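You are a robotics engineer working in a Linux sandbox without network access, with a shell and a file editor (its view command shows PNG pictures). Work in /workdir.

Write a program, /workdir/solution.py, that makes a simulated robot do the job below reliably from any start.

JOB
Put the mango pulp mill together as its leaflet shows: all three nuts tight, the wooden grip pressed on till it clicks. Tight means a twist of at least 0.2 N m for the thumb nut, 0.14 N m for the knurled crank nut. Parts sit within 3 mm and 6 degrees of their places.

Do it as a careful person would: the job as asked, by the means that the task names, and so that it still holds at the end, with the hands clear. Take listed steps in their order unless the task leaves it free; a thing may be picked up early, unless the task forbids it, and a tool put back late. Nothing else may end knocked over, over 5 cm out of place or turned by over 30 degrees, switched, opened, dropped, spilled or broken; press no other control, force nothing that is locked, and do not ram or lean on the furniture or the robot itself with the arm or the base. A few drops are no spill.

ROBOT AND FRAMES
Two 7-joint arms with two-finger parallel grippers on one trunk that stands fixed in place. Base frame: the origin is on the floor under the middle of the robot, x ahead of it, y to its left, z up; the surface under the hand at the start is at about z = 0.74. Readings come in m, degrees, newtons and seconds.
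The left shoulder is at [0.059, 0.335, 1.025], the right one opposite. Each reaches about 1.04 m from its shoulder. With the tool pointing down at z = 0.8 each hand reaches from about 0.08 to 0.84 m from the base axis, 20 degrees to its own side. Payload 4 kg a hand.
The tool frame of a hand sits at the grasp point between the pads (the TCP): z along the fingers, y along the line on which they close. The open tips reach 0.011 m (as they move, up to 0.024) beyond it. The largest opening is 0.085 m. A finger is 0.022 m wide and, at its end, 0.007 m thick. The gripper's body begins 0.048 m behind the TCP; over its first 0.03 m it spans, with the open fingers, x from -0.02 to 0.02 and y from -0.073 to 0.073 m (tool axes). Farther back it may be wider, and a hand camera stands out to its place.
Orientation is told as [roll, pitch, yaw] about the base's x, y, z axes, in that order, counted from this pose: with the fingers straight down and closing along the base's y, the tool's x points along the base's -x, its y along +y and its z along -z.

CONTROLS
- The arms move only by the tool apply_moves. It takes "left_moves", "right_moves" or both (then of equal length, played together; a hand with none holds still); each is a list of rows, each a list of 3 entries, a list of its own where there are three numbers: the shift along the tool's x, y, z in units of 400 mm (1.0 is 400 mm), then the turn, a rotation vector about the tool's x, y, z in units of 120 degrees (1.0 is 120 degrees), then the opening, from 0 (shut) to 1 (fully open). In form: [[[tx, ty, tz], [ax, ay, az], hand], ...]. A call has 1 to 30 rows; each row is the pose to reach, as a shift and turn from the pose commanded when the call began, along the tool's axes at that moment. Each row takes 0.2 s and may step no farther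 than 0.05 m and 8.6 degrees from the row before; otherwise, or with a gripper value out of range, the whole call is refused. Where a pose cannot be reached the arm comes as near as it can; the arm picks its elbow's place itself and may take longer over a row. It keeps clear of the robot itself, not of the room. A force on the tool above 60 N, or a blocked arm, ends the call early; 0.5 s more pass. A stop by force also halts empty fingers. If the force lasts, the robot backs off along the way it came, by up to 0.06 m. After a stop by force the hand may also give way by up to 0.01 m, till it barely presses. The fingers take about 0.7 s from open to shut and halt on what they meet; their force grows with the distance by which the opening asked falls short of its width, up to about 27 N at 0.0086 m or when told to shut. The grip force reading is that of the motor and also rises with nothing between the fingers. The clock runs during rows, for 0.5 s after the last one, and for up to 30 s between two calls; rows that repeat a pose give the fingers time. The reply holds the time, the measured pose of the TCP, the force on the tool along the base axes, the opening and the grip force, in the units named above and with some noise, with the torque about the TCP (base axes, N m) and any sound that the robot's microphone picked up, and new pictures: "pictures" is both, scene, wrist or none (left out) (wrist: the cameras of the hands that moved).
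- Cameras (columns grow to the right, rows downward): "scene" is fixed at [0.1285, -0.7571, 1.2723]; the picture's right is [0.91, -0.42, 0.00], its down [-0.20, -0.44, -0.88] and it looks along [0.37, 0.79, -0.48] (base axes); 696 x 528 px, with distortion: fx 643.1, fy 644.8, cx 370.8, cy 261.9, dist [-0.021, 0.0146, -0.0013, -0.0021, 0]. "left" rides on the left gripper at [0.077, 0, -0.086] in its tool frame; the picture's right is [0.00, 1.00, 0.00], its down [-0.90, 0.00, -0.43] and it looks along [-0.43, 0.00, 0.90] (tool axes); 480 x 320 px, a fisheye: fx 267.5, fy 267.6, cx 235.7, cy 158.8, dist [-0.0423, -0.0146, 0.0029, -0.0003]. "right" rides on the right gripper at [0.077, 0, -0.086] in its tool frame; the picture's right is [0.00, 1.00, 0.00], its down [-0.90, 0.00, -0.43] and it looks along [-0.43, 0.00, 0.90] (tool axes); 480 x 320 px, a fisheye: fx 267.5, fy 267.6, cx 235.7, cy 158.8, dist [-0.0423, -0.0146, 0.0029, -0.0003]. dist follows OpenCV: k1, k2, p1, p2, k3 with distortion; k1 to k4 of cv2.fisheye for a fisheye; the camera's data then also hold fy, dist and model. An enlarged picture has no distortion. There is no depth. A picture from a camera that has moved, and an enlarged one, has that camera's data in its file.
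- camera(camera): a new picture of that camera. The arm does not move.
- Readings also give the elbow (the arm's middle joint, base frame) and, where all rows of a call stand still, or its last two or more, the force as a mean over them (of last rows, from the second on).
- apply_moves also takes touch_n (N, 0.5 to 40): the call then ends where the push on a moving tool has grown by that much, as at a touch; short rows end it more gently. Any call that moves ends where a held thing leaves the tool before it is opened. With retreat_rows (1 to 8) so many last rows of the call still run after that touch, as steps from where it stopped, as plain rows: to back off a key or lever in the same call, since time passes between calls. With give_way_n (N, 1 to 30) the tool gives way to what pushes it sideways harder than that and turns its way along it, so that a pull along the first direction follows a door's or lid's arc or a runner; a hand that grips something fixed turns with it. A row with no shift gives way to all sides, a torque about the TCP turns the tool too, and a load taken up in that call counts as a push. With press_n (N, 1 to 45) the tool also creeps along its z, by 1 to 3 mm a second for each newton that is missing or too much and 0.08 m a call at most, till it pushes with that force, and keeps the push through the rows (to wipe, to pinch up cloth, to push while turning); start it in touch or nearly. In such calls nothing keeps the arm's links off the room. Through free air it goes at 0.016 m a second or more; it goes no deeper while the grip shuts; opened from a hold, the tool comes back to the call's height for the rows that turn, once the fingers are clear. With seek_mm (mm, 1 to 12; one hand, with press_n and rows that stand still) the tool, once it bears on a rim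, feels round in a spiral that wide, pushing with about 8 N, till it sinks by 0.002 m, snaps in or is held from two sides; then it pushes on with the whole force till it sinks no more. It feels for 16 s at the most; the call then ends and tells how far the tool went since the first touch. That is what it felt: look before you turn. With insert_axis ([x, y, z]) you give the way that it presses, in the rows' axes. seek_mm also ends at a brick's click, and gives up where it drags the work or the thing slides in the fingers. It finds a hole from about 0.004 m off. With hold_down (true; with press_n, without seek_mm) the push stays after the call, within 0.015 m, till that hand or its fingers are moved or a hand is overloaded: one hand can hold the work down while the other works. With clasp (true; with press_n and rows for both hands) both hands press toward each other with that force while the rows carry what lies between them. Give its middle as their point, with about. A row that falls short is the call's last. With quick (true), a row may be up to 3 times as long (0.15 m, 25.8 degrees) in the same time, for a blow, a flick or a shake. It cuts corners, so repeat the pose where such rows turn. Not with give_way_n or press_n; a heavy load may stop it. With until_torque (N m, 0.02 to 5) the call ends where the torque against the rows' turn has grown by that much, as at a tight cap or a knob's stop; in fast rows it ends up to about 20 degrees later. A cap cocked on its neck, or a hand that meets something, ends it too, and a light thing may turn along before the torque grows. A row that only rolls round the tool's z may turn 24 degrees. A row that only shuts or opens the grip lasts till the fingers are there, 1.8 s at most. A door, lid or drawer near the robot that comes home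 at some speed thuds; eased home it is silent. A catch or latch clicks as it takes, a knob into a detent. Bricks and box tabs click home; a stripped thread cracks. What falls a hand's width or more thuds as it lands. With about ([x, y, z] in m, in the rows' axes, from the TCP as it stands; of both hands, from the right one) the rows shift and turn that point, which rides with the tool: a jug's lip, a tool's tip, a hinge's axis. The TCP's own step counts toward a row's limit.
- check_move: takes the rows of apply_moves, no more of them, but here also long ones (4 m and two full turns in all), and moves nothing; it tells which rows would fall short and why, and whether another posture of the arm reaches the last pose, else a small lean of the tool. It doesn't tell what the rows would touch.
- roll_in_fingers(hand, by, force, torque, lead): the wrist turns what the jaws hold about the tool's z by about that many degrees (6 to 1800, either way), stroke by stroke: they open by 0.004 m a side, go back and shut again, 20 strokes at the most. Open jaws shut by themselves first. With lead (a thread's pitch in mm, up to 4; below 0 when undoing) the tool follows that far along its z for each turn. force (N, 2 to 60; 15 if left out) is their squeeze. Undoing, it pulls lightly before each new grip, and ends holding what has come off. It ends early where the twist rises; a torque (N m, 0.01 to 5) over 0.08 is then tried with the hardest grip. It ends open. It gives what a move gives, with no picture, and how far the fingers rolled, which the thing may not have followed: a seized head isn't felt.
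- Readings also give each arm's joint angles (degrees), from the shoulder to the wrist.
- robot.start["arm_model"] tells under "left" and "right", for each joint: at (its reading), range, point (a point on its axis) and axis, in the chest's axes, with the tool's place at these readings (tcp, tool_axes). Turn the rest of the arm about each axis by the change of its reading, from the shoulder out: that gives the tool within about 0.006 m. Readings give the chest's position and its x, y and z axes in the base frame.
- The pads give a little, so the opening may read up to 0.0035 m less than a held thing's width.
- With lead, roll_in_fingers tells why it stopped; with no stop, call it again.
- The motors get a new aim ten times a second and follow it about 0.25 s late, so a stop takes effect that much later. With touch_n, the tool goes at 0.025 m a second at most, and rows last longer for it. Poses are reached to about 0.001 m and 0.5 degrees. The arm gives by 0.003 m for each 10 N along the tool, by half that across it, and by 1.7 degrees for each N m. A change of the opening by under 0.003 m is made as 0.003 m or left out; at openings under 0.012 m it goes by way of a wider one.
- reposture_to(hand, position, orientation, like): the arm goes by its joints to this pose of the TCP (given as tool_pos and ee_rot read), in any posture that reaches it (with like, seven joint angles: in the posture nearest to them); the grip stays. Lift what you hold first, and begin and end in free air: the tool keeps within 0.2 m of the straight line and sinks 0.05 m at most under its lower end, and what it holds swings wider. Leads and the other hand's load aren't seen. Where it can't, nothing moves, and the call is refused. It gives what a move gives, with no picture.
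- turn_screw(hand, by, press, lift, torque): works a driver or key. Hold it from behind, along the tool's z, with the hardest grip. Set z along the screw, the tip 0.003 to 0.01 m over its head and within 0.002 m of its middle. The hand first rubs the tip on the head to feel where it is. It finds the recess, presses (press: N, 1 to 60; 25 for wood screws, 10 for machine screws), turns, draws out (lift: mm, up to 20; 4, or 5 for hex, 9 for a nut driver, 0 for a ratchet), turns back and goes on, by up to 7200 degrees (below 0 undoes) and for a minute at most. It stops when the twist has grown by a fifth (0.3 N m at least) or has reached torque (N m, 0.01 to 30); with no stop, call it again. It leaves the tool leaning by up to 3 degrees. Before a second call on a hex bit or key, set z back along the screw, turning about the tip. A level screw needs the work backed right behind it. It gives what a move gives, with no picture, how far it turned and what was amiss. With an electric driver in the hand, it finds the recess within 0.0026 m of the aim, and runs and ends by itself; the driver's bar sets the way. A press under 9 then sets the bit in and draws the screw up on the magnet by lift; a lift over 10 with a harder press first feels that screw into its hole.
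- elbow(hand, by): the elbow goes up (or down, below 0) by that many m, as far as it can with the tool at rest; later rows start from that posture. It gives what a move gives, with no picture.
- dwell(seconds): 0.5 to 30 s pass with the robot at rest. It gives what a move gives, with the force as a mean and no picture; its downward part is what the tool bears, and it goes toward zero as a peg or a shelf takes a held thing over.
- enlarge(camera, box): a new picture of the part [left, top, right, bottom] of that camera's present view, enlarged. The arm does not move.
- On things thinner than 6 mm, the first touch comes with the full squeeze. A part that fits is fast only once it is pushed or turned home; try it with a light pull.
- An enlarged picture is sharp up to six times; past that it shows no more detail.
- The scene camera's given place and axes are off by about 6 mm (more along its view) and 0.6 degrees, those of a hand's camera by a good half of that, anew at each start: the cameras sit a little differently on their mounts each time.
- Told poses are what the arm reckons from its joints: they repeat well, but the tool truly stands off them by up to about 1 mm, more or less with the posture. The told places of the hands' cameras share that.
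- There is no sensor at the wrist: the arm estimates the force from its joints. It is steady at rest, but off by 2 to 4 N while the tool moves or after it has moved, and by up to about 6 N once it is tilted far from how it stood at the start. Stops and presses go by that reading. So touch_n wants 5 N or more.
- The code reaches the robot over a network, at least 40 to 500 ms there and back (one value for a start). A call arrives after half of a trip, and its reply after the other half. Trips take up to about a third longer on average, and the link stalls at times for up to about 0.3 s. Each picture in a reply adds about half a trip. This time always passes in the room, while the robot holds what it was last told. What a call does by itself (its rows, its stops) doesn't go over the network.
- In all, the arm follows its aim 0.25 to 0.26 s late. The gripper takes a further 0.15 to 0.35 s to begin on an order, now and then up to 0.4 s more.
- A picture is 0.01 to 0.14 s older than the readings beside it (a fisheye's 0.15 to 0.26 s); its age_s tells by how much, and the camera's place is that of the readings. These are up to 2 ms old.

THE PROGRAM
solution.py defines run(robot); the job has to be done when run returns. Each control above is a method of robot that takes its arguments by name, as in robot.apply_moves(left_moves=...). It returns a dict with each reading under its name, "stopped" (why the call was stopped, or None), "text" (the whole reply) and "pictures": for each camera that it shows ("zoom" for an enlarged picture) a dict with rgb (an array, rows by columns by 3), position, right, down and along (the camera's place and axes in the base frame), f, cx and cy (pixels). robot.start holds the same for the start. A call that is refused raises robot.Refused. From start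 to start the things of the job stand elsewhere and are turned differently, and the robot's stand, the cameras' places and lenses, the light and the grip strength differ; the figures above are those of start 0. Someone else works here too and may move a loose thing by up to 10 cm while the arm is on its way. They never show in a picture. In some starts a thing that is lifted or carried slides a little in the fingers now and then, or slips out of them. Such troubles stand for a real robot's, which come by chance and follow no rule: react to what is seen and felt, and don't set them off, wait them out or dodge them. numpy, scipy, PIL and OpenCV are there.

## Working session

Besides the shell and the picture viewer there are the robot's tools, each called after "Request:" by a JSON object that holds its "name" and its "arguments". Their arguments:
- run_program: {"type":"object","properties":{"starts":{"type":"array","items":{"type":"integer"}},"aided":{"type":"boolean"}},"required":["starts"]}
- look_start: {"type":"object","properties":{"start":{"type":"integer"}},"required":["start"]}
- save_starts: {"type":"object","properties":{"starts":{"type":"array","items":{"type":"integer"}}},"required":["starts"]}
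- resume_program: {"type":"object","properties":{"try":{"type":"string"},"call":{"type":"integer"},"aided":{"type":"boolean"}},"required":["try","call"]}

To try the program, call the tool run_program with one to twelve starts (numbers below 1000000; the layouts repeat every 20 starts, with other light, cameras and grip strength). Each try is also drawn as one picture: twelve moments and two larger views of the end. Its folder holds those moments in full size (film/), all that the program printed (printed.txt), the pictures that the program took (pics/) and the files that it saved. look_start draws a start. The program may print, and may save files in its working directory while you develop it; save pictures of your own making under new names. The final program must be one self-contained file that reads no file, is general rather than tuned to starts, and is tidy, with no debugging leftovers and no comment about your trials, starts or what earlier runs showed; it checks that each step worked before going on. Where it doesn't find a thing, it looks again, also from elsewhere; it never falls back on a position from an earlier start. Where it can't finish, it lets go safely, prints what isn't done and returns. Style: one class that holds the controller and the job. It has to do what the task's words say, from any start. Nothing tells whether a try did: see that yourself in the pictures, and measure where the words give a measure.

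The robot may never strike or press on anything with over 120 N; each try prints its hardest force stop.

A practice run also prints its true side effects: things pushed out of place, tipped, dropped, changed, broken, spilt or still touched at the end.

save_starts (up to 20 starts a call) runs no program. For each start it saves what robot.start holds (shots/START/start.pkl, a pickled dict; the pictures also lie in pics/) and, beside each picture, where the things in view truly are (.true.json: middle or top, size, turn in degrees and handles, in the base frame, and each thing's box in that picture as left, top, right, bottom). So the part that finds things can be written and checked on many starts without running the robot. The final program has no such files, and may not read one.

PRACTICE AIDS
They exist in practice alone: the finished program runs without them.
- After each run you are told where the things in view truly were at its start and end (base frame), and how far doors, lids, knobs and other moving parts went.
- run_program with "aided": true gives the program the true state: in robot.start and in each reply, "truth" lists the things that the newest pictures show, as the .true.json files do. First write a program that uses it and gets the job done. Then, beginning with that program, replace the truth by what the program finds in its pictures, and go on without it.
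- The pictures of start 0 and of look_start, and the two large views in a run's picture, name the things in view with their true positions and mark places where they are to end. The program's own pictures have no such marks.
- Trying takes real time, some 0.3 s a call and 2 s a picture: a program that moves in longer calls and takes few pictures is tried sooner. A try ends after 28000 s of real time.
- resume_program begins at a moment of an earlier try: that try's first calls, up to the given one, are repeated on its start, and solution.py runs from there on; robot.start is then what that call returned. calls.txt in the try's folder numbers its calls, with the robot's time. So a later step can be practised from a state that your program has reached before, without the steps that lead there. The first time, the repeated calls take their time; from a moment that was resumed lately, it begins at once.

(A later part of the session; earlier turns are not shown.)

View /workdir/v/a.png

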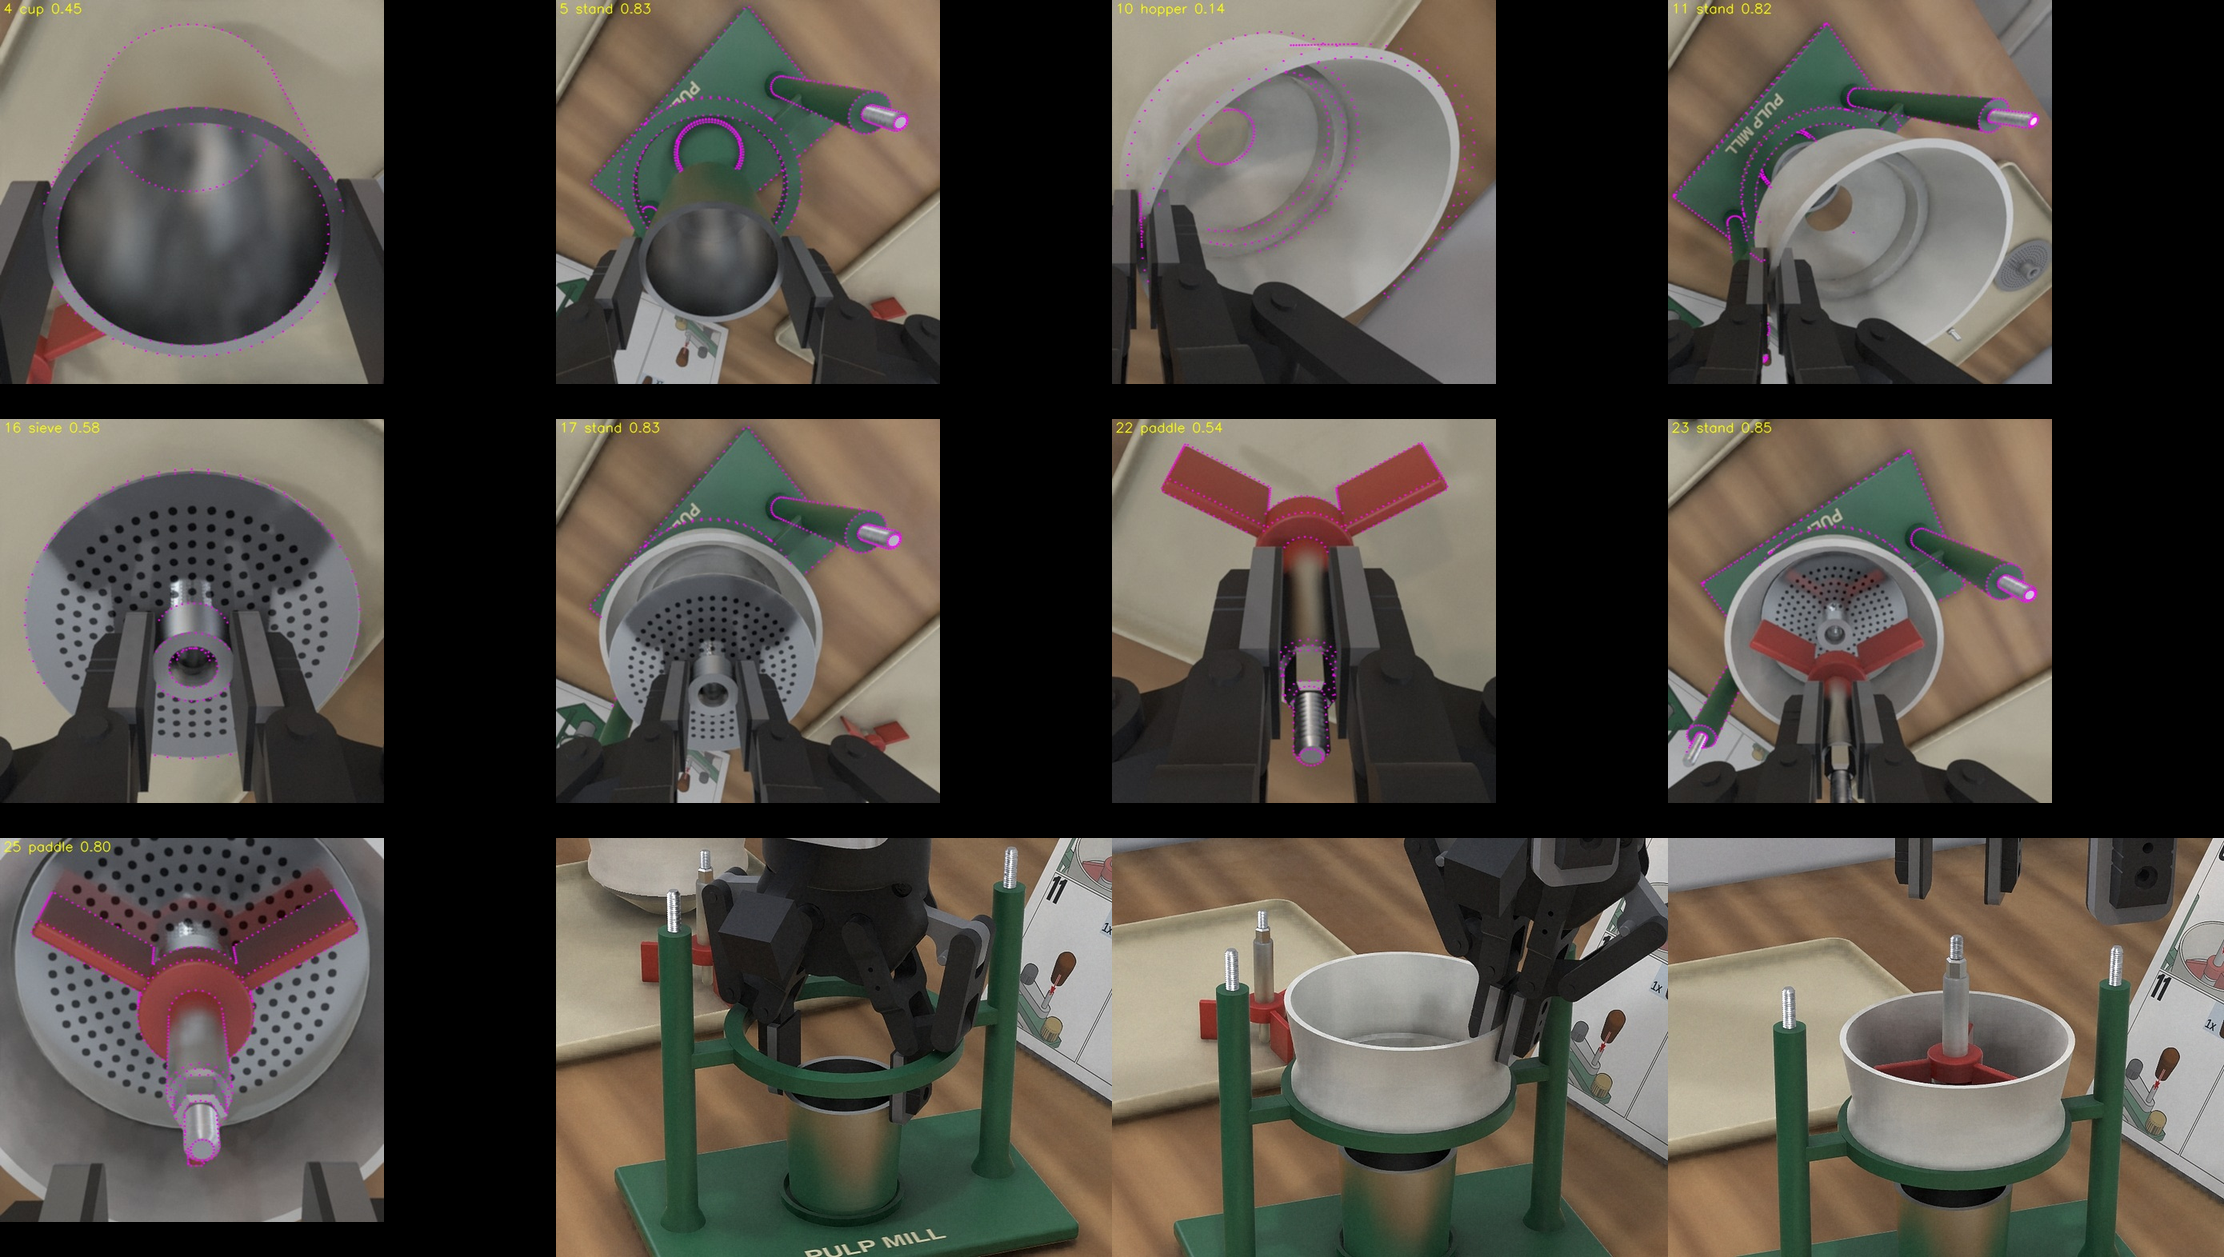

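```bash
cd /workdir; ls; wc -l src/*.py dev/*.py; cat src/a_geom.py
```

```text
dev
mont.py
pics
runs
shots
solution.py
src
start0
v
  351 src/a_geom.py
  130 src/b_parts.py
   33 src/c_eyes.py
  179 src/d_job.py
   37 dev/cal_a.py
   36 dev/cal_b.py
   47 dev/dbg.py
   26 dev/dims.py
   20 dev/e1.py
   27 dev/e2.py
   17 dev/e3.py
   12 dev/e4.py
   25 dev/fing.py
   28 dev/fing2.py
   49 dev/fing3.py
   51 dev/fing4.py
   17 dev/fit0.py
   23 dev/ld.py
   49 dev/lib0.py
    6 dev/m1.py
    7 dev/m2.py
   23 dev/m3.py
   22 dev/meas.py
    7 dev/t1.py
   26 dev/t_spot.py
   43 dev/x1.py
 1291 total
"""Puts the mango pulp mill together as its leaflet shows.

Lengths are in mm and angles in degrees, except where the robot is spoken to.
Every part is found by fitting the edges of a solid model of it to a hand camera's picture.
"""
import cv2
import numpy as np
from scipy.optimize import least_squares
from scipy.spatial.transform import Rotation

UP = np.array([0.0, 0.0, 1.0])
FINGERS_DOWN = np.diag([-1.0, 1.0, -1.0])


def wrap(angle, period=360.0):
    return (angle + period / 2) % period - period / 2


def unit(v):
    return v / (np.linalg.norm(v, axis=-1, keepdims=True) + 1e-12)


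def polar(radius, angle, z=0.0):
    return np.array([radius * np.cos(np.radians(angle)), radius * np.sin(np.radians(angle)), z])


class Pose:
    """A rigid placement: axes R (columns) and origin p."""

    def __init__(self, p=(0, 0, 0), R=None):
        self.p = np.array(p, float)
        self.R = np.eye(3) if R is None else np.array(R, float)

    @staticmethod
    def upright(p, yaw=0.0):
        return Pose(p, Rotation.from_euler('z', yaw, degrees=True).as_matrix())

    @staticmethod
    def tool(p, yaw=0.0, pitch=0.0, roll=0.0):
        """A tool pose, its angles counted as the robot tells them."""
        return Pose(p, Rotation.from_euler('xyz', [roll, pitch, yaw], degrees=True).as_matrix() @ FINGERS_DOWN)

    def __matmul__(self, other):
        return Pose(self(other.p), self.R @ other.R)

    def __call__(self, points):
        return np.asarray(points, float) @ self.R.T + self.p

    def inv(self):
        return Pose(-self.p @ self.R, self.R.T)

    def shifted(self, by):
        return Pose(self.p + by, self.R)

    def nudged(self, q, pivot=(0, 0, 0)):
        """Shifted by q[:3] along, and turned by q[3:] about, its own axes through pivot."""
        turn = Rotation.from_rotvec(q[3:6], degrees=True).as_matrix()
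        return self @ Pose(np.add(q[:3], pivot) - turn @ pivot, turn)

    @property
    def yaw(self):
        """The heading of the y axis less a quarter turn, which serves for tools and parts alike."""
        return np.degrees(np.arctan2(-self.R[0, 1], self.R[1, 1]))

    @property
    def tilt(self):
        return np.degrees(np.arccos(min(1.0, abs(self.R[2, 2]))))


def in_polygon(u, v, polygon):
    inside = np.zeros(u.shape, bool)
    for (u0, v0), (u1, v1) in zip(polygon, np.roll(polygon, -1, 0)):
        if v0 != v1:
            inside ^= ((v0 > v) != (v1 > v)) & (u < u0 + (v - v0) * (u1 - u0) / (v1 - v0))
    return inside


def line_samples(a, b, outward, spacing=1.5, most=20):
    """Rows of point, tangent and outward direction along a straight edge."""
    a, b = np.asarray(a, float), np.asarray(b, float)
    n = int(np.clip(round(np.linalg.norm(b - a) / spacing), 1, most))
    points = a + ((np.arange(n) + 0.5) / n)[:, None] * (b - a)
    return np.hstack([points, np.tile(np.r_[unit(b - a), unit(np.asarray(outward, float))], (n, 1))])


class Lathe:
    """A solid of revolution about a vertical axis; its (radius, z) profile runs anticlockwise."""

    def __init__(self, profile, at=(0, 0)):
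        self.profile = np.array(profile, float)
        self.at = np.array([*at, 0.0])
        reach, heights = self.profile[:, 0].max(), self.profile[:, 1]
        self.low = self.at + [-reach, -reach, heights.min()]
        self.high = self.at + [reach, reach, heights.max()]

    def holds(self, points):
        points = points - self.at
        return in_polygon(np.hypot(points[:, 0], points[:, 1]), points[:, 2], self.profile)

    def edges(self, eye):
        """Samples of the outlines and sharp creases that face the eye."""
        eye = eye - self.at
        step = np.roll(self.profile, -1, 0) - self.profile
        normals = unit(np.c_[step[:, 1], -step[:, 0]])
        rows = []
        for i, (r, z) in enumerate(self.profile):
            if r > 0:
                angle = np.linspace(0, 2 * np.pi, int(np.clip(r * 4, 20, 72)), endpoint=False)
                radial = np.c_[np.cos(angle), np.sin(angle), 0 * angle]
                points = r * radial + z * UP
                faces = [normals[k, 0] * radial + normals[k, 1] * UP for k in (i - 1, i)]
                front = [((eye - points) * face).sum(1) > 0 for face in faces]
                convex = step[i - 1, 0] * step[i, 1] > step[i - 1, 1] * step[i, 0]
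                sharp = normals[i - 1] @ normals[i] < 0.75
                keep = (convex & (front[0] != front[1])) | (sharp & front[0] & front[1])
                rows.append(np.c_[points, np.cross(UP, radial), unit(faces[0] + faces[1])][keep])
            (dr, dz), (nr, nz) = step[i], normals[i]
            if dz > 0.5:
                cosine = (r + dr * (eye[2] - z) / dz) / (np.hypot(*eye[:2]) + 1e-9)
                for side in (-1, 1) if abs(cosine) < 1 else ():
                    radial = polar(1, np.degrees(np.arctan2(eye[1], eye[0]) + side * np.arccos(cosine)))
                    rows.append(line_samples(r * radial + z * UP, (r + dr) * radial + (z + dz) * UP,
                                             nr * radial + nz * UP))
        rows = np.vstack(rows)
        rows[:, :3] += self.at
        return rows


class Prism:
    """A flat solid between two heights; its outline runs anticlockwise and its holes clockwise."""

    def __init__(self, outline, bottom, top, holes=()):
        self.loops = [np.array(loop, float) for loop in (outline, *holes)]
        self.low = np.r_[self.loops[0].min(0), bottom]
        self.high = np.r_[self.loops[0].max(0), top]

    def holds(self, points):
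        return np.logical_xor.reduce([in_polygon(points[:, 0], points[:, 1], loop) for loop in self.loops])

    def edges(self, eye):
        rows = []
        bottom, top = self.low[2], self.high[2]
        for loop in self.loops:
            ahead = np.roll(loop, -1, 0)
            normals = unit(np.c_[(ahead - loop)[:, 1], (loop - ahead)[:, 0], np.zeros(len(loop))])
            front = ((eye[:2] - loop) * normals[:, :2]).sum(1) > 0
            for i, (a, b) in enumerate(zip(loop, ahead)):
                for z, way in ((top, 1), (bottom, -1)):
                    if front[i] or (eye[2] - z) * way > 0:
                        rows.append(line_samples([*a, z], [*b, z], normals[i] + way * UP, most=30))
                if front[i] != front[i - 1] and loop is self.loops[0]:
                    rows.append(line_samples([*a, bottom], [*a, top], normals[i] + normals[i - 1]))
        return np.vstack(rows)


def box(x0, x1, y0, y1, z0, z1, yaw=0.0):
    corners = Pose.upright((0, 0, 0), yaw)([(x0, y0, 0), (x1, y0, 0), (x1, y1, 0), (x0, y1, 0)])
    return Prism(corners[:, :2], z0, z1)


def hole(x, radius, corners=20, phase=0.0):
    return [polar(radius, phase - 360 * k / corners)[:2] + (x, 0) for k in range(corners)]


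def is_hidden(points, eye, bodies):
    """Which points are hidden from the eye by bodies, a list of (solids, pose)."""
    steps = np.r_[np.arange(0.8, 20, 1.2), np.arange(20, 190, 2.5)]
    ahead = points[:, None] + steps[:, None] * unit(eye - points)[:, None]
    clear = steps < np.linalg.norm(eye - points, axis=1)[:, None] - 25
    hidden = np.zeros(len(points), bool)
    for solids, pose in bodies:
        local = pose.inv()(ahead)
        for solid in solids:
            rows, columns = np.nonzero(clear & (local > solid.low).all(2) & (local < solid.high).all(2))
            hidden[rows[solid.holds(local[rows, columns])]] = True
    return hidden


def visible_edges(solids, pose, eye, others=()):
    """Edge samples of solids at pose, in their own frame, that neither they nor others hide."""
    rows = np.vstack([solid.edges(pose.inv()(eye)) for solid in solids])
    return rows[~is_hidden(pose(rows[:, :3] + 0.35 * rows[:, 6:]), eye, [(solids, pose), *others])]


def tip_reach(opening):
    """How far the fingertips stand beyond the TCP at this opening."""
    return -30.4 + 0.97 * np.sqrt(57.15 ** 2 - (opening / 2 - 5) ** 2)


def gripper_solids(opening):
    tip, half = tip_reach(opening), opening / 2
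    solids = [box(-16, 16, -38, 38, -120, -49)]
    for side in (-1, 1):
        for x, y0, y1, z0, z1 in ((12, -0.6, 9, tip - 38, tip + 0.8), (9, 6, 15, tip - 38, tip - 6),
                                  (15, 1, 24, tip - 50, tip - 36), (21, 2, 40, -120, tip - 50)):
            solids.append(box(-x, x, *sorted((side * (half + y0), side * (half + y1))), z0, z1))
    return solids


def gripper_outline(opening):
    """Edge samples of the open pads and the palm as the hand's own camera sees them, in the tool frame."""
    tip, rows = tip_reach(opening), []
    for s in (-1, 1):
        y = s * opening / 2
        for a, b, outward, spacing in (((-11, y, tip - 33), (-11, y, tip - 6), (-1, 0, 0), 1.7),
                                       ((-6, y, tip), (6, y, tip), UP, 1.5),
                                       ((9.86, y + s * 1.3, tip - 2), (9.86, y + s * 5.2, tip - 2), UP, 0.5),
                                       ((14.29, s * 8.3, -50.44), (14.29, s * 13.5, -50.44), UP, 0.5),
                                       ((14.29, s * 1.3, -52.08), (14.29, s * 6.2, -50.74), UP, 0.5),
                                       ((14.29, s * 14.43, -51), (14.29, s * 14.43, -52.3), (0, s, 0), 0.2)):
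            rows.append(line_samples(a, b, outward, spacing))
    return np.vstack(rows)


class View:
    """An undistorted picture, the pose of the camera that took it, and the gripper that shows in it."""

    def __init__(self, picture, camera, tool, opening):
        self.rgb = picture['rgb'].astype(np.float32)
        self.f, self.centre = picture['f'], np.array([picture['cx'], picture['cy']])
        self.camera, self.tool = camera, tool
        self.gripper = (gripper_solids(opening), tool)
        self.smooth = {}

    def project(self, points):
        v = (points - self.camera.p) @ self.camera.R
        return v[..., :2] / np.maximum(v[..., 2:], 1) * self.f + self.centre

    def on_plane(self, pixels, z):
        rays = np.concatenate([(pixels - self.centre) / self.f, np.ones_like(pixels[..., :1])], -1) @ self.camera.R.T
        return self.camera.p + rays * (z - self.camera.p[2]) / np.minimum(rays[..., 2:], -0.05)

    def shows(self, pixels, margin=3):
        return (pixels > margin).all(-1) & (pixels < np.array(self.rgb.shape[1::-1]) - 1 - margin).all(-1)

    def scale(self, point):
        """Pixels for each mm at this point."""
        return self.f / max(20.0, (point - self.camera.p) @ self.camera.R[:, 2])

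    def colours(self, pixels, blur=0.8):
        if blur not in self.smooth:
            self.smooth[blur] = cv2.GaussianBlur(self.rgb, (0, 0), blur)
        flat = pixels.reshape(-1, 2).astype(np.float32)
        padded = np.resize(flat, (len(flat) // 1024 + 1, 1024, 2)) if len(flat) else np.zeros((1, 1, 2), np.float32)
        found = cv2.remap(self.smooth[blur], padded, None, cv2.INTER_LINEAR, borderMode=cv2.BORDER_REPLICATE)
        return found.reshape(-1, 3)[:len(flat)].reshape(*pixels.shape[:-1], 3)

    def lay(self, rows, pose):
        """Pixels of edge samples, and the edges' outward normals there."""
        pixels = self.project(pose(rows[:, :3]))
        along = unit(self.project(pose(rows[:, :3] + 0.1 * rows[:, 3:6])) - pixels)
        normals = np.c_[-along[:, 1], along[:, 0]]
        outward = self.project(pose(rows[:, :3] + 0.1 * rows[:, 6:])) - pixels
        return pixels, normals * np.where((outward * normals).sum(1) < 0, -1, 1)[:, None]

    def contrast(self, pixels, normals, gap):
        """How clearly an edge runs across normals at these pixels, from 0 to 1."""
        blur = round(max(0.8, gap * 0.6), 1)
        across = np.c_[-normals[..., 1], normals[..., 0]]
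        a, b, c, d = (self.colours(pixels + gap * way, blur) for way in (normals, -normals, across, -across))
        step = np.abs(a - b).mean(-1) - 0.7 * np.abs(c - d).mean(-1)
        return np.tanh(np.maximum(step, 0) / (0.1 * (a + b).mean(-1) + 3)) * self.shows(pixels)

    def nearest_edges(self, pixels, normals, reach):
        """Offsets along normals of the likeliest edge within reach of each pixel, and its weight."""
        offsets = np.arange(-np.ceil(reach) - 1, np.ceil(reach) + 1.1, 0.5)
        along = np.c_[-normals[:, 1], normals[:, 0]]
        line = pixels[:, None] + offsets[:, None] * normals[:, None]
        profile = np.mean([self.colours(line + k * along[:, None]) for k in (-1.5, 0, 1.5)], 0)
        slope = np.linalg.norm(profile[:, 2:] - profile[:, :-2], axis=2)
        slope /= 0.02 * profile.mean((1, 2))[:, None] + 1.2
        before, here, after = slope[:, :-2], slope[:, 1:-1], slope[:, 2:]
        offsets = offsets[2:-2]
        merit = (here >= before) * (here > after) * (here > 1) * here ** 0.7 * np.exp(-(offsets / reach) ** 2)
        rows, best = np.arange(len(pixels)), merit.argmax(1)
        a, b, c = before[rows, best], here[rows, best], after[rows, best]
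        found = offsets[best] + 0.25 * (a - c) / np.minimum(a - 2 * b + c, -1e-6)
        weight = (merit[rows, best] > 0) * np.minimum(1, b / 4) * self.shows(pixels)
        return np.clip(found, -reach - 1, reach + 1), weight


class Fit:
    """A fitted pose; support is the share of the model's visible edges that the picture bears out."""

    def __init__(self, pose, support, count):
        self.pose, self.support, self.count = pose, support, count


def slide_search(view, solids, pose, span, others=(), axes=(0, 1), turns=(0.0,)):
    """The pose within span along its own axes, and turned by one of turns, whose edges match best."""
    scale = view.scale(pose.p)
    step = max(span / 14, 1.2 / scale)
    ticks = np.arange(-np.floor(span / step), np.floor(span / step) + 1) * step
    shifts = np.zeros((len(ticks) ** len(axes), 3))
    shifts[:, axes] = np.stack(np.meshgrid(*[ticks] * len(axes)), -1).reshape(-1, len(axes))
    best = (-1.0, pose)
    for turn in turns:
        turned = pose.nudged([0, 0, 0, 0, 0, turn])
        rows = visible_edges(solids, turned, view.camera.p, [view.gripper, *others])
        rows = rows[view.shows(view.project(turned(rows[:, :3])))]
        if len(rows) < 8:
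            continue
        rows = rows[::len(rows) // 160 + 1]
        normals = np.tile(view.lay(rows, turned)[1], (len(shifts), 1))
        pixels = view.project(turned(rows[:, :3]) + (shifts @ pose.R.T)[:, None]).reshape(-1, 2)
        score = view.contrast(pixels, normals, max(1.2, 0.6 * step * scale)).reshape(len(shifts), -1).mean(1)
        if score.max() > best[0]:
            best = (score.max(), turned.shifted(pose.R @ shifts[score.argmax()]))
    return best[1]


def fit_edges(views, solids, pose, spread, others=(), pivot=(0, 0, 0), reaches=(1.6, 1.0, 0.6, 0.4), prior=None):
    """Fits solids to the edges in views.

    spread tells how far each of the three shifts and three turns may differ from prior; 0 fixes it.
    """
    prior = prior or pose
    spread = np.array(spread, float)
    free = spread > 0
    offset = prior.inv() @ pose
    q = np.r_[offset(pivot) - pivot, Rotation.from_matrix(offset.R).as_rotvec(degrees=True)]

    def placed(values):
        q[free] = values
        return prior.nudged(q, pivot)

    def misses(values):
        at = placed(values)
        return [((view.project(at(points)) - found) * normals).sum(1) / tolerance
                for view, points, found, normals, _, tolerance in matches]

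    def residuals(values):
        robust = [np.sign(miss) * np.sqrt(np.log1p(miss ** 2) * match[4]) for miss, match in zip(misses(values), matches)]
        return np.concatenate([*robust, 2 * values / spread[free]])

    for reach in reaches:
        matches = []
        for view in views:
            rows = visible_edges(solids, pose, view.camera.p, [view.gripper, *others])
            rows = rows[view.shows(view.project(pose(rows[:, :3])))]
            if len(rows):
                pixels, normals = view.lay(rows, pose)
                width = max(2.0, reach * view.scale(pose(rows[:, :3].mean(0))))
                offsets, weight = view.nearest_edges(pixels, normals, width)
                matches.append((view, rows[:, :3], pixels + offsets[:, None] * normals, normals, weight, 0.35 * width))
        if not matches:
            return Fit(pose, 0.0, 0)
        if free.any():
            pose = placed(least_squares(residuals, q[free], diff_step=None, xtol=1e-4, ftol=1e-4).x)
    borne = np.concatenate([(np.abs(miss) < 1.8) & (match[4] > 0.25) for miss, match in zip(misses(q[free]), matches)])
    return Fit(pose, borne.mean(), len(borne))
```

```bash
cd /workdir; cat src/b_parts.py src/c_eyes.py
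```

```text
# The parts, each with its foot at z = 0, and the heights at which they sit in the stand.
TABLE, TRAY = 740.0, 744.0
POST_X, POST_TOP, STUD_TOP = 80.0, 165.0, 184.0
CUP_SEAT, HOPPER_SEAT, SIEVE_SEAT, PADDLE_SEAT = 14.0, 80.0, 110.5, 114.0
BRIDGE_TOP, PIN_X = POST_TOP + 8, 50.0
HUB_TOP, SHOULDER, SHAFT_TOP = 26.5, 66.0, 86.0


def stud(bottom, top, at=(0, 0)):
    return Lathe([(0, bottom), (2.8, bottom), (2.8, top - 1.2), (1.9, top), (0, top)], at)


def mirrored(half):
    return half + [(x, -y) for x, y in half[::-1]]


def green(r, g, b):
    return np.clip((g / (r + 4) - 1.15) * 5, 0, 1) * np.clip((g / (b + 1) - 0.85) * 8, 0, 1)


def red(r, g, b):
    return np.clip((r / (g + 4) - 1.5) * 3, 0, 1) * np.clip((b / (g + 1) - 0.6) * 6, 0, 1)


def brass(r, g, b):
    return np.clip((g / (b + 4) - 1.7) * 2, 0, 1) * np.clip((g / (r + 1) - 0.62) * 10, 0, 1)


def brown(r, g, b):
    return np.clip((r / (g + 2) - 1.1) * 6, 0, 1) * np.clip((r / (b + 2) - 1.1) * 4, 0, 1)


def black(r, g, b):
    return np.clip((105 - np.maximum(r, g)) / 25, 0, 1) * np.clip((1.4 - np.maximum(r, g) / (np.minimum(r, b) + 3)) * 6, 0, 1)


def grey(r, g, b):
    return np.clip((1.45 - np.maximum(r, g) / (np.minimum(r, b) + 3)) * 4, 0, 1) * np.clip((g - 25) / 25, 0, 1)


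class Part:
    """What a part looks like.

    face is the height of the outline by which it is first spotted, colour rates a pixel as its own,
    and period is the turn after which it looks the same (0 for a round part).
    """

    def __init__(self, name, solids, face, colour, period=0, rest=TRAY):
        self.name, self.solids, self.face, self.colour = name, solids, face, colour
        self.period, self.rest = period, rest
        self.height = max(solid.high[2] for solid in solids)
        self.radius = max(np.abs(np.r_[solid.low[:2], solid.high[:2]]).max() for solid in solids)


STAND = Part('stand', [
    box(-99.3, 99.3, -59.3, 59.3, 6, 13.7), Lathe([(28.3, 14), (30.3, 14), (30.3, 19), (28.3, 19)]),
    Lathe([(47.3, 99), (56, 99), (56, 107), (47.3, 107)]),
    *(Lathe([(0, 22), (7.4, 22), (7.4, POST_TOP), (0, POST_TOP)], (x, 0)) for x in (-POST_X, POST_X)),
    *(stud(POST_TOP, STUD_TOP, (x, 0)) for x in (-POST_X, POST_X))], 107, green, 180, TABLE)
CUP = Part('cup', [Lathe([(0, 0), (25.9, 0), (29, 58), (25.9, 58), (23, 3), (0, 3)])], 58, grey)
HOPPER = Part('hopper', [Lathe([(14, 0), (17, 0), (46, 19), (46, 27), (52, 27), (49.4, 39), (55, 70), (51.8, 70),
                                (44.9, 32), (44.9, 30.5), (39, 30.5), (39, 20)])], 70, grey)
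SIEVE = Part('sieve', [Lathe([(0, 0), (43.9, 0), (43.9, 3), (10, 3), (10, 17), (5.8, 17), (4, 14.5), (4, 3), (0, 3)])],
             3, grey)
PADDLE = Part('paddle', [
    Lathe([(0, 0), (1.5, 0), (3.6, 3), (3.6, 17), (12.9, 17), (12.9, HUB_TOP), (6, HUB_TOP), (6, SHOULDER - 0.7),
           (5.3, SHOULDER), (0, SHOULDER)]),
    Prism(hole(0, 4.65, 6, 30)[::-1], SHOULDER, 73.8), stud(73.8, SHAFT_TOP),
    *(box(12.3, 39.8, -1.9, 1.9, 0, 24.5, 120 * k) for k in range(3))], 24.5, red, 120)
SLEEVE = Part('sleeve', [Lathe([(6.6, 0), (11, 0), (11, 23), (7.8, 23), (6.6, 21)])], 23, black)
BRIDGE = Part('bridge', [Prism(mirrored([(-95, -14), (95, -14)]), 0, 8,
                               [hole(-POST_X, 3.7), hole(0, 6.9), hole(POST_X, 3.7)])], 8, green, 180, TRAY + 24)
THUMB_NUT = Part('thumb nut', [Lathe([(0, 0), (13.15, 0), (13.15, 11.4), (12.9, 14.4), (7, 17.5), (0, 18)])], 14.4, brass)
CRANK = Part('crank', [
    Prism(mirrored([(-11, -5), (-10.3, -8), (-8.2, -10.2), (-5, -11), (11, -11), (53.5, -8.3), (57, -7), (59.3, -4.3),
                    (60, -1.5)]), 0, 9, [hole(0, 5.04, 6, 30)]),
    Lathe([(0, 9), (4, 9), (4, 29), (3, 30), (0, 30)], (PIN_X, 0))], 9, grey, 360)
CRANK_NUT = Part('crank nut', [Lathe([(0, 0), (10.95, 0), (10.95, 10.8), (10.4, 13.8), (6, 16.5), (0, 17)])], 13.8, black)
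GRIP = Part('grip', [Lathe([(0, 0), (9.1, 0), (13.45, 22.5), (13.2, 29.4), (7, 33.5), (0, 34)])], 29.4, brown)


def spot(view, part, taken=(), most=4):
    """The likeliest places of part on the table in a wide view, best first; taken lists bodies to pass over."""
    cell = 1.5
    xs, ys = np.arange(180, 920, cell), np.arange(-600, 600, cell)
    grid = np.stack([*np.meshgrid(xs, ys), np.full((len(ys), len(xs)), part.rest + part.face)], -1)
    pixels = view.project(grid)
    image = view.colours(pixels, max(0.5, round(0.4 * cell * view.scale(view.on_plane(view.centre, TABLE)), 1)))
    usable = view.shows(pixels)
    for solids, pose in taken:
        corners = np.vstack([np.stack(np.meshgrid(*zip(s.low, s.high)), -1).reshape(-1, 3) for s in solids])
        outline = cv2.convexHull(view.on_plane(view.project(pose(corners)), grid[0, 0, 2])[:, :2].astype(np.float32))
        mask = cv2.fillConvexPoly(np.zeros(usable.shape, np.uint8), ((outline - grid[0, 0, :2]) / cell).astype(np.int32), 1)
        usable &= mask == 0
    gx, gy = (cv2.Sobel(image, cv2.CV_32F, *order, scale=1 / 8) for order in ((1, 0), (0, 1)))
    field = np.stack([(gx * gx - gy * gy).sum(2), (2 * gx * gy).sum(2)], -1)
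    strength = (np.linalg.norm(field, axis=2) + 1e-6) ** 0.5
    field *= (usable * np.tanh(strength / (0.04 * image.mean(2) + 2)) / strength ** 2)[..., None].astype(np.float32)
    tint = (part.colour(*np.moveaxis(image, 2, 0)) * usable).astype(np.float32)

    rows = np.vstack([solid.edges(1e5 * UP) for solid in part.solids])
    rows = rows[(np.abs(rows[:, 2] - part.face) < 2.5) & (np.abs(rows[:, 5]) < 0.1)]
    half = int(np.linalg.norm(rows[:, :2], axis=1).max() / cell) + 2
    ticks = np.arange(-half, half + 1) * cell
    patch = np.stack([*np.meshgrid(ticks, ticks), np.full((len(ticks),) * 2, part.face - 1.0)], -1).reshape(-1, 3)
    step = np.degrees(2.5 / (half * cell))
    best, best_yaw = np.zeros(usable.shape, np.float32), np.zeros(usable.shape, np.float32)
    for yaw in np.arange(0, part.period, step) if part.period and part is not STAND else (0.0,):
        turn = Pose.upright((0, 0, 0), yaw)
        column, row = np.round(turn(rows[:, :3])[:, :2] / cell).astype(int).T + half
        double = 2 * (np.arctan2(rows[:, 4], rows[:, 3]) + np.radians(yaw + 90))
        score = 0
        for k, wave in enumerate((np.cos, np.sin)):
            kernel = np.zeros((len(ticks),) * 2, np.float32)
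            np.add.at(kernel, (row, column), wave(double) / len(rows))
            score = score + cv2.filter2D(field[..., k], -1, kernel, borderType=cv2.BORDER_CONSTANT)
        local = turn.inv()(patch)
        body = np.any([s.holds(local) & (s.low[2] < part.face - 1 < s.high[2]) for s in part.solids], 0)
        kernel = (body / body.sum()).reshape(len(ticks), -1).astype(np.float32)
        score = score * cv2.filter2D(tint, -1, kernel, borderType=cv2.BORDER_CONSTANT)
        best_yaw[score > best] = yaw
        best = np.maximum(best, score)
    places = []
    while len(places) < most and best.max() > max(0.12, 0.4 * (places[0][0] if places else 0)):
        row, column = np.unravel_index(best.argmax(), best.shape)
        places.append((best.max(), Pose.upright((xs[column], ys[row], part.rest), best_yaw[row, column])))
        cv2.circle(best, (int(column), int(row)), int(18 / cell), 0, -1)
    return places


def camera_pose(picture):
    """The camera's pose as a picture tells it."""
    u, _, v = np.linalg.svd(np.array([picture['right'], picture['down'], picture['along']]).T)
    return Pose(np.array(picture['position']) * 1000, u @ v)


def fit_mount(picture, mount, opening):
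    """Where a hand camera truly sits on its tool, from a picture of the open gripper; mount is the told place."""
    view = View(picture, mount, Pose(), opening)
    rows = gripper_outline(opening)
    pixels, normals = view.lay(rows, Pose())
    shifts = np.stack(np.meshgrid(*[np.arange(-8, 8.1, 0.8)] * 3), -1).reshape(-1, 3)
    trial = view.project(rows[::2, :3] - shifts[:, None])
    outside, inside = (view.colours(trial + way * normals[::2], 1.5).mean(-1) + 3 for way in (4, -4))
    q = np.r_[shifts[np.tanh(2 * np.log(outside / inside)).mean(1).argmax()] @ mount.R, np.zeros(4)]

    def misses(values):
        view.camera = mount.nudged(values)
        return ((view.project(rows[:, :3]) - found) * normals).sum(1) + values[6]

    for reach in (8, 5, 3, 2.5):
        view.camera = mount.nudged(q)
        pixels, normals = view.lay(rows, Pose())
        offsets = np.arange(-reach - 0.5, reach + 0.6, 0.25)
        profile = view.colours(pixels[:, None] + offsets[:, None] * normals[:, None]).mean(-1)
        rise = np.maximum(profile[:, 4:] - profile[:, :-4], 0) + 1e-3
        peak = np.maximum(rise - 0.6 * rise.max(1, keepdims=True), 0)
        found = pixels + (peak @ offsets[2:-2] / peak.sum(1))[:, None] * normals
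        weight = np.minimum(1, rise.max(1) / 8)
        q = least_squares(lambda v: np.r_[misses(v) * weight / 0.3, v / [3, 3, 3, 0.35, 0.35, 0.35, 0.15]], q, loss='soft_l1').x
    return Fit(mount.nudged(q), np.mean((np.abs(misses(q)) < 0.8) & (weight > 0.4)), len(rows))
```

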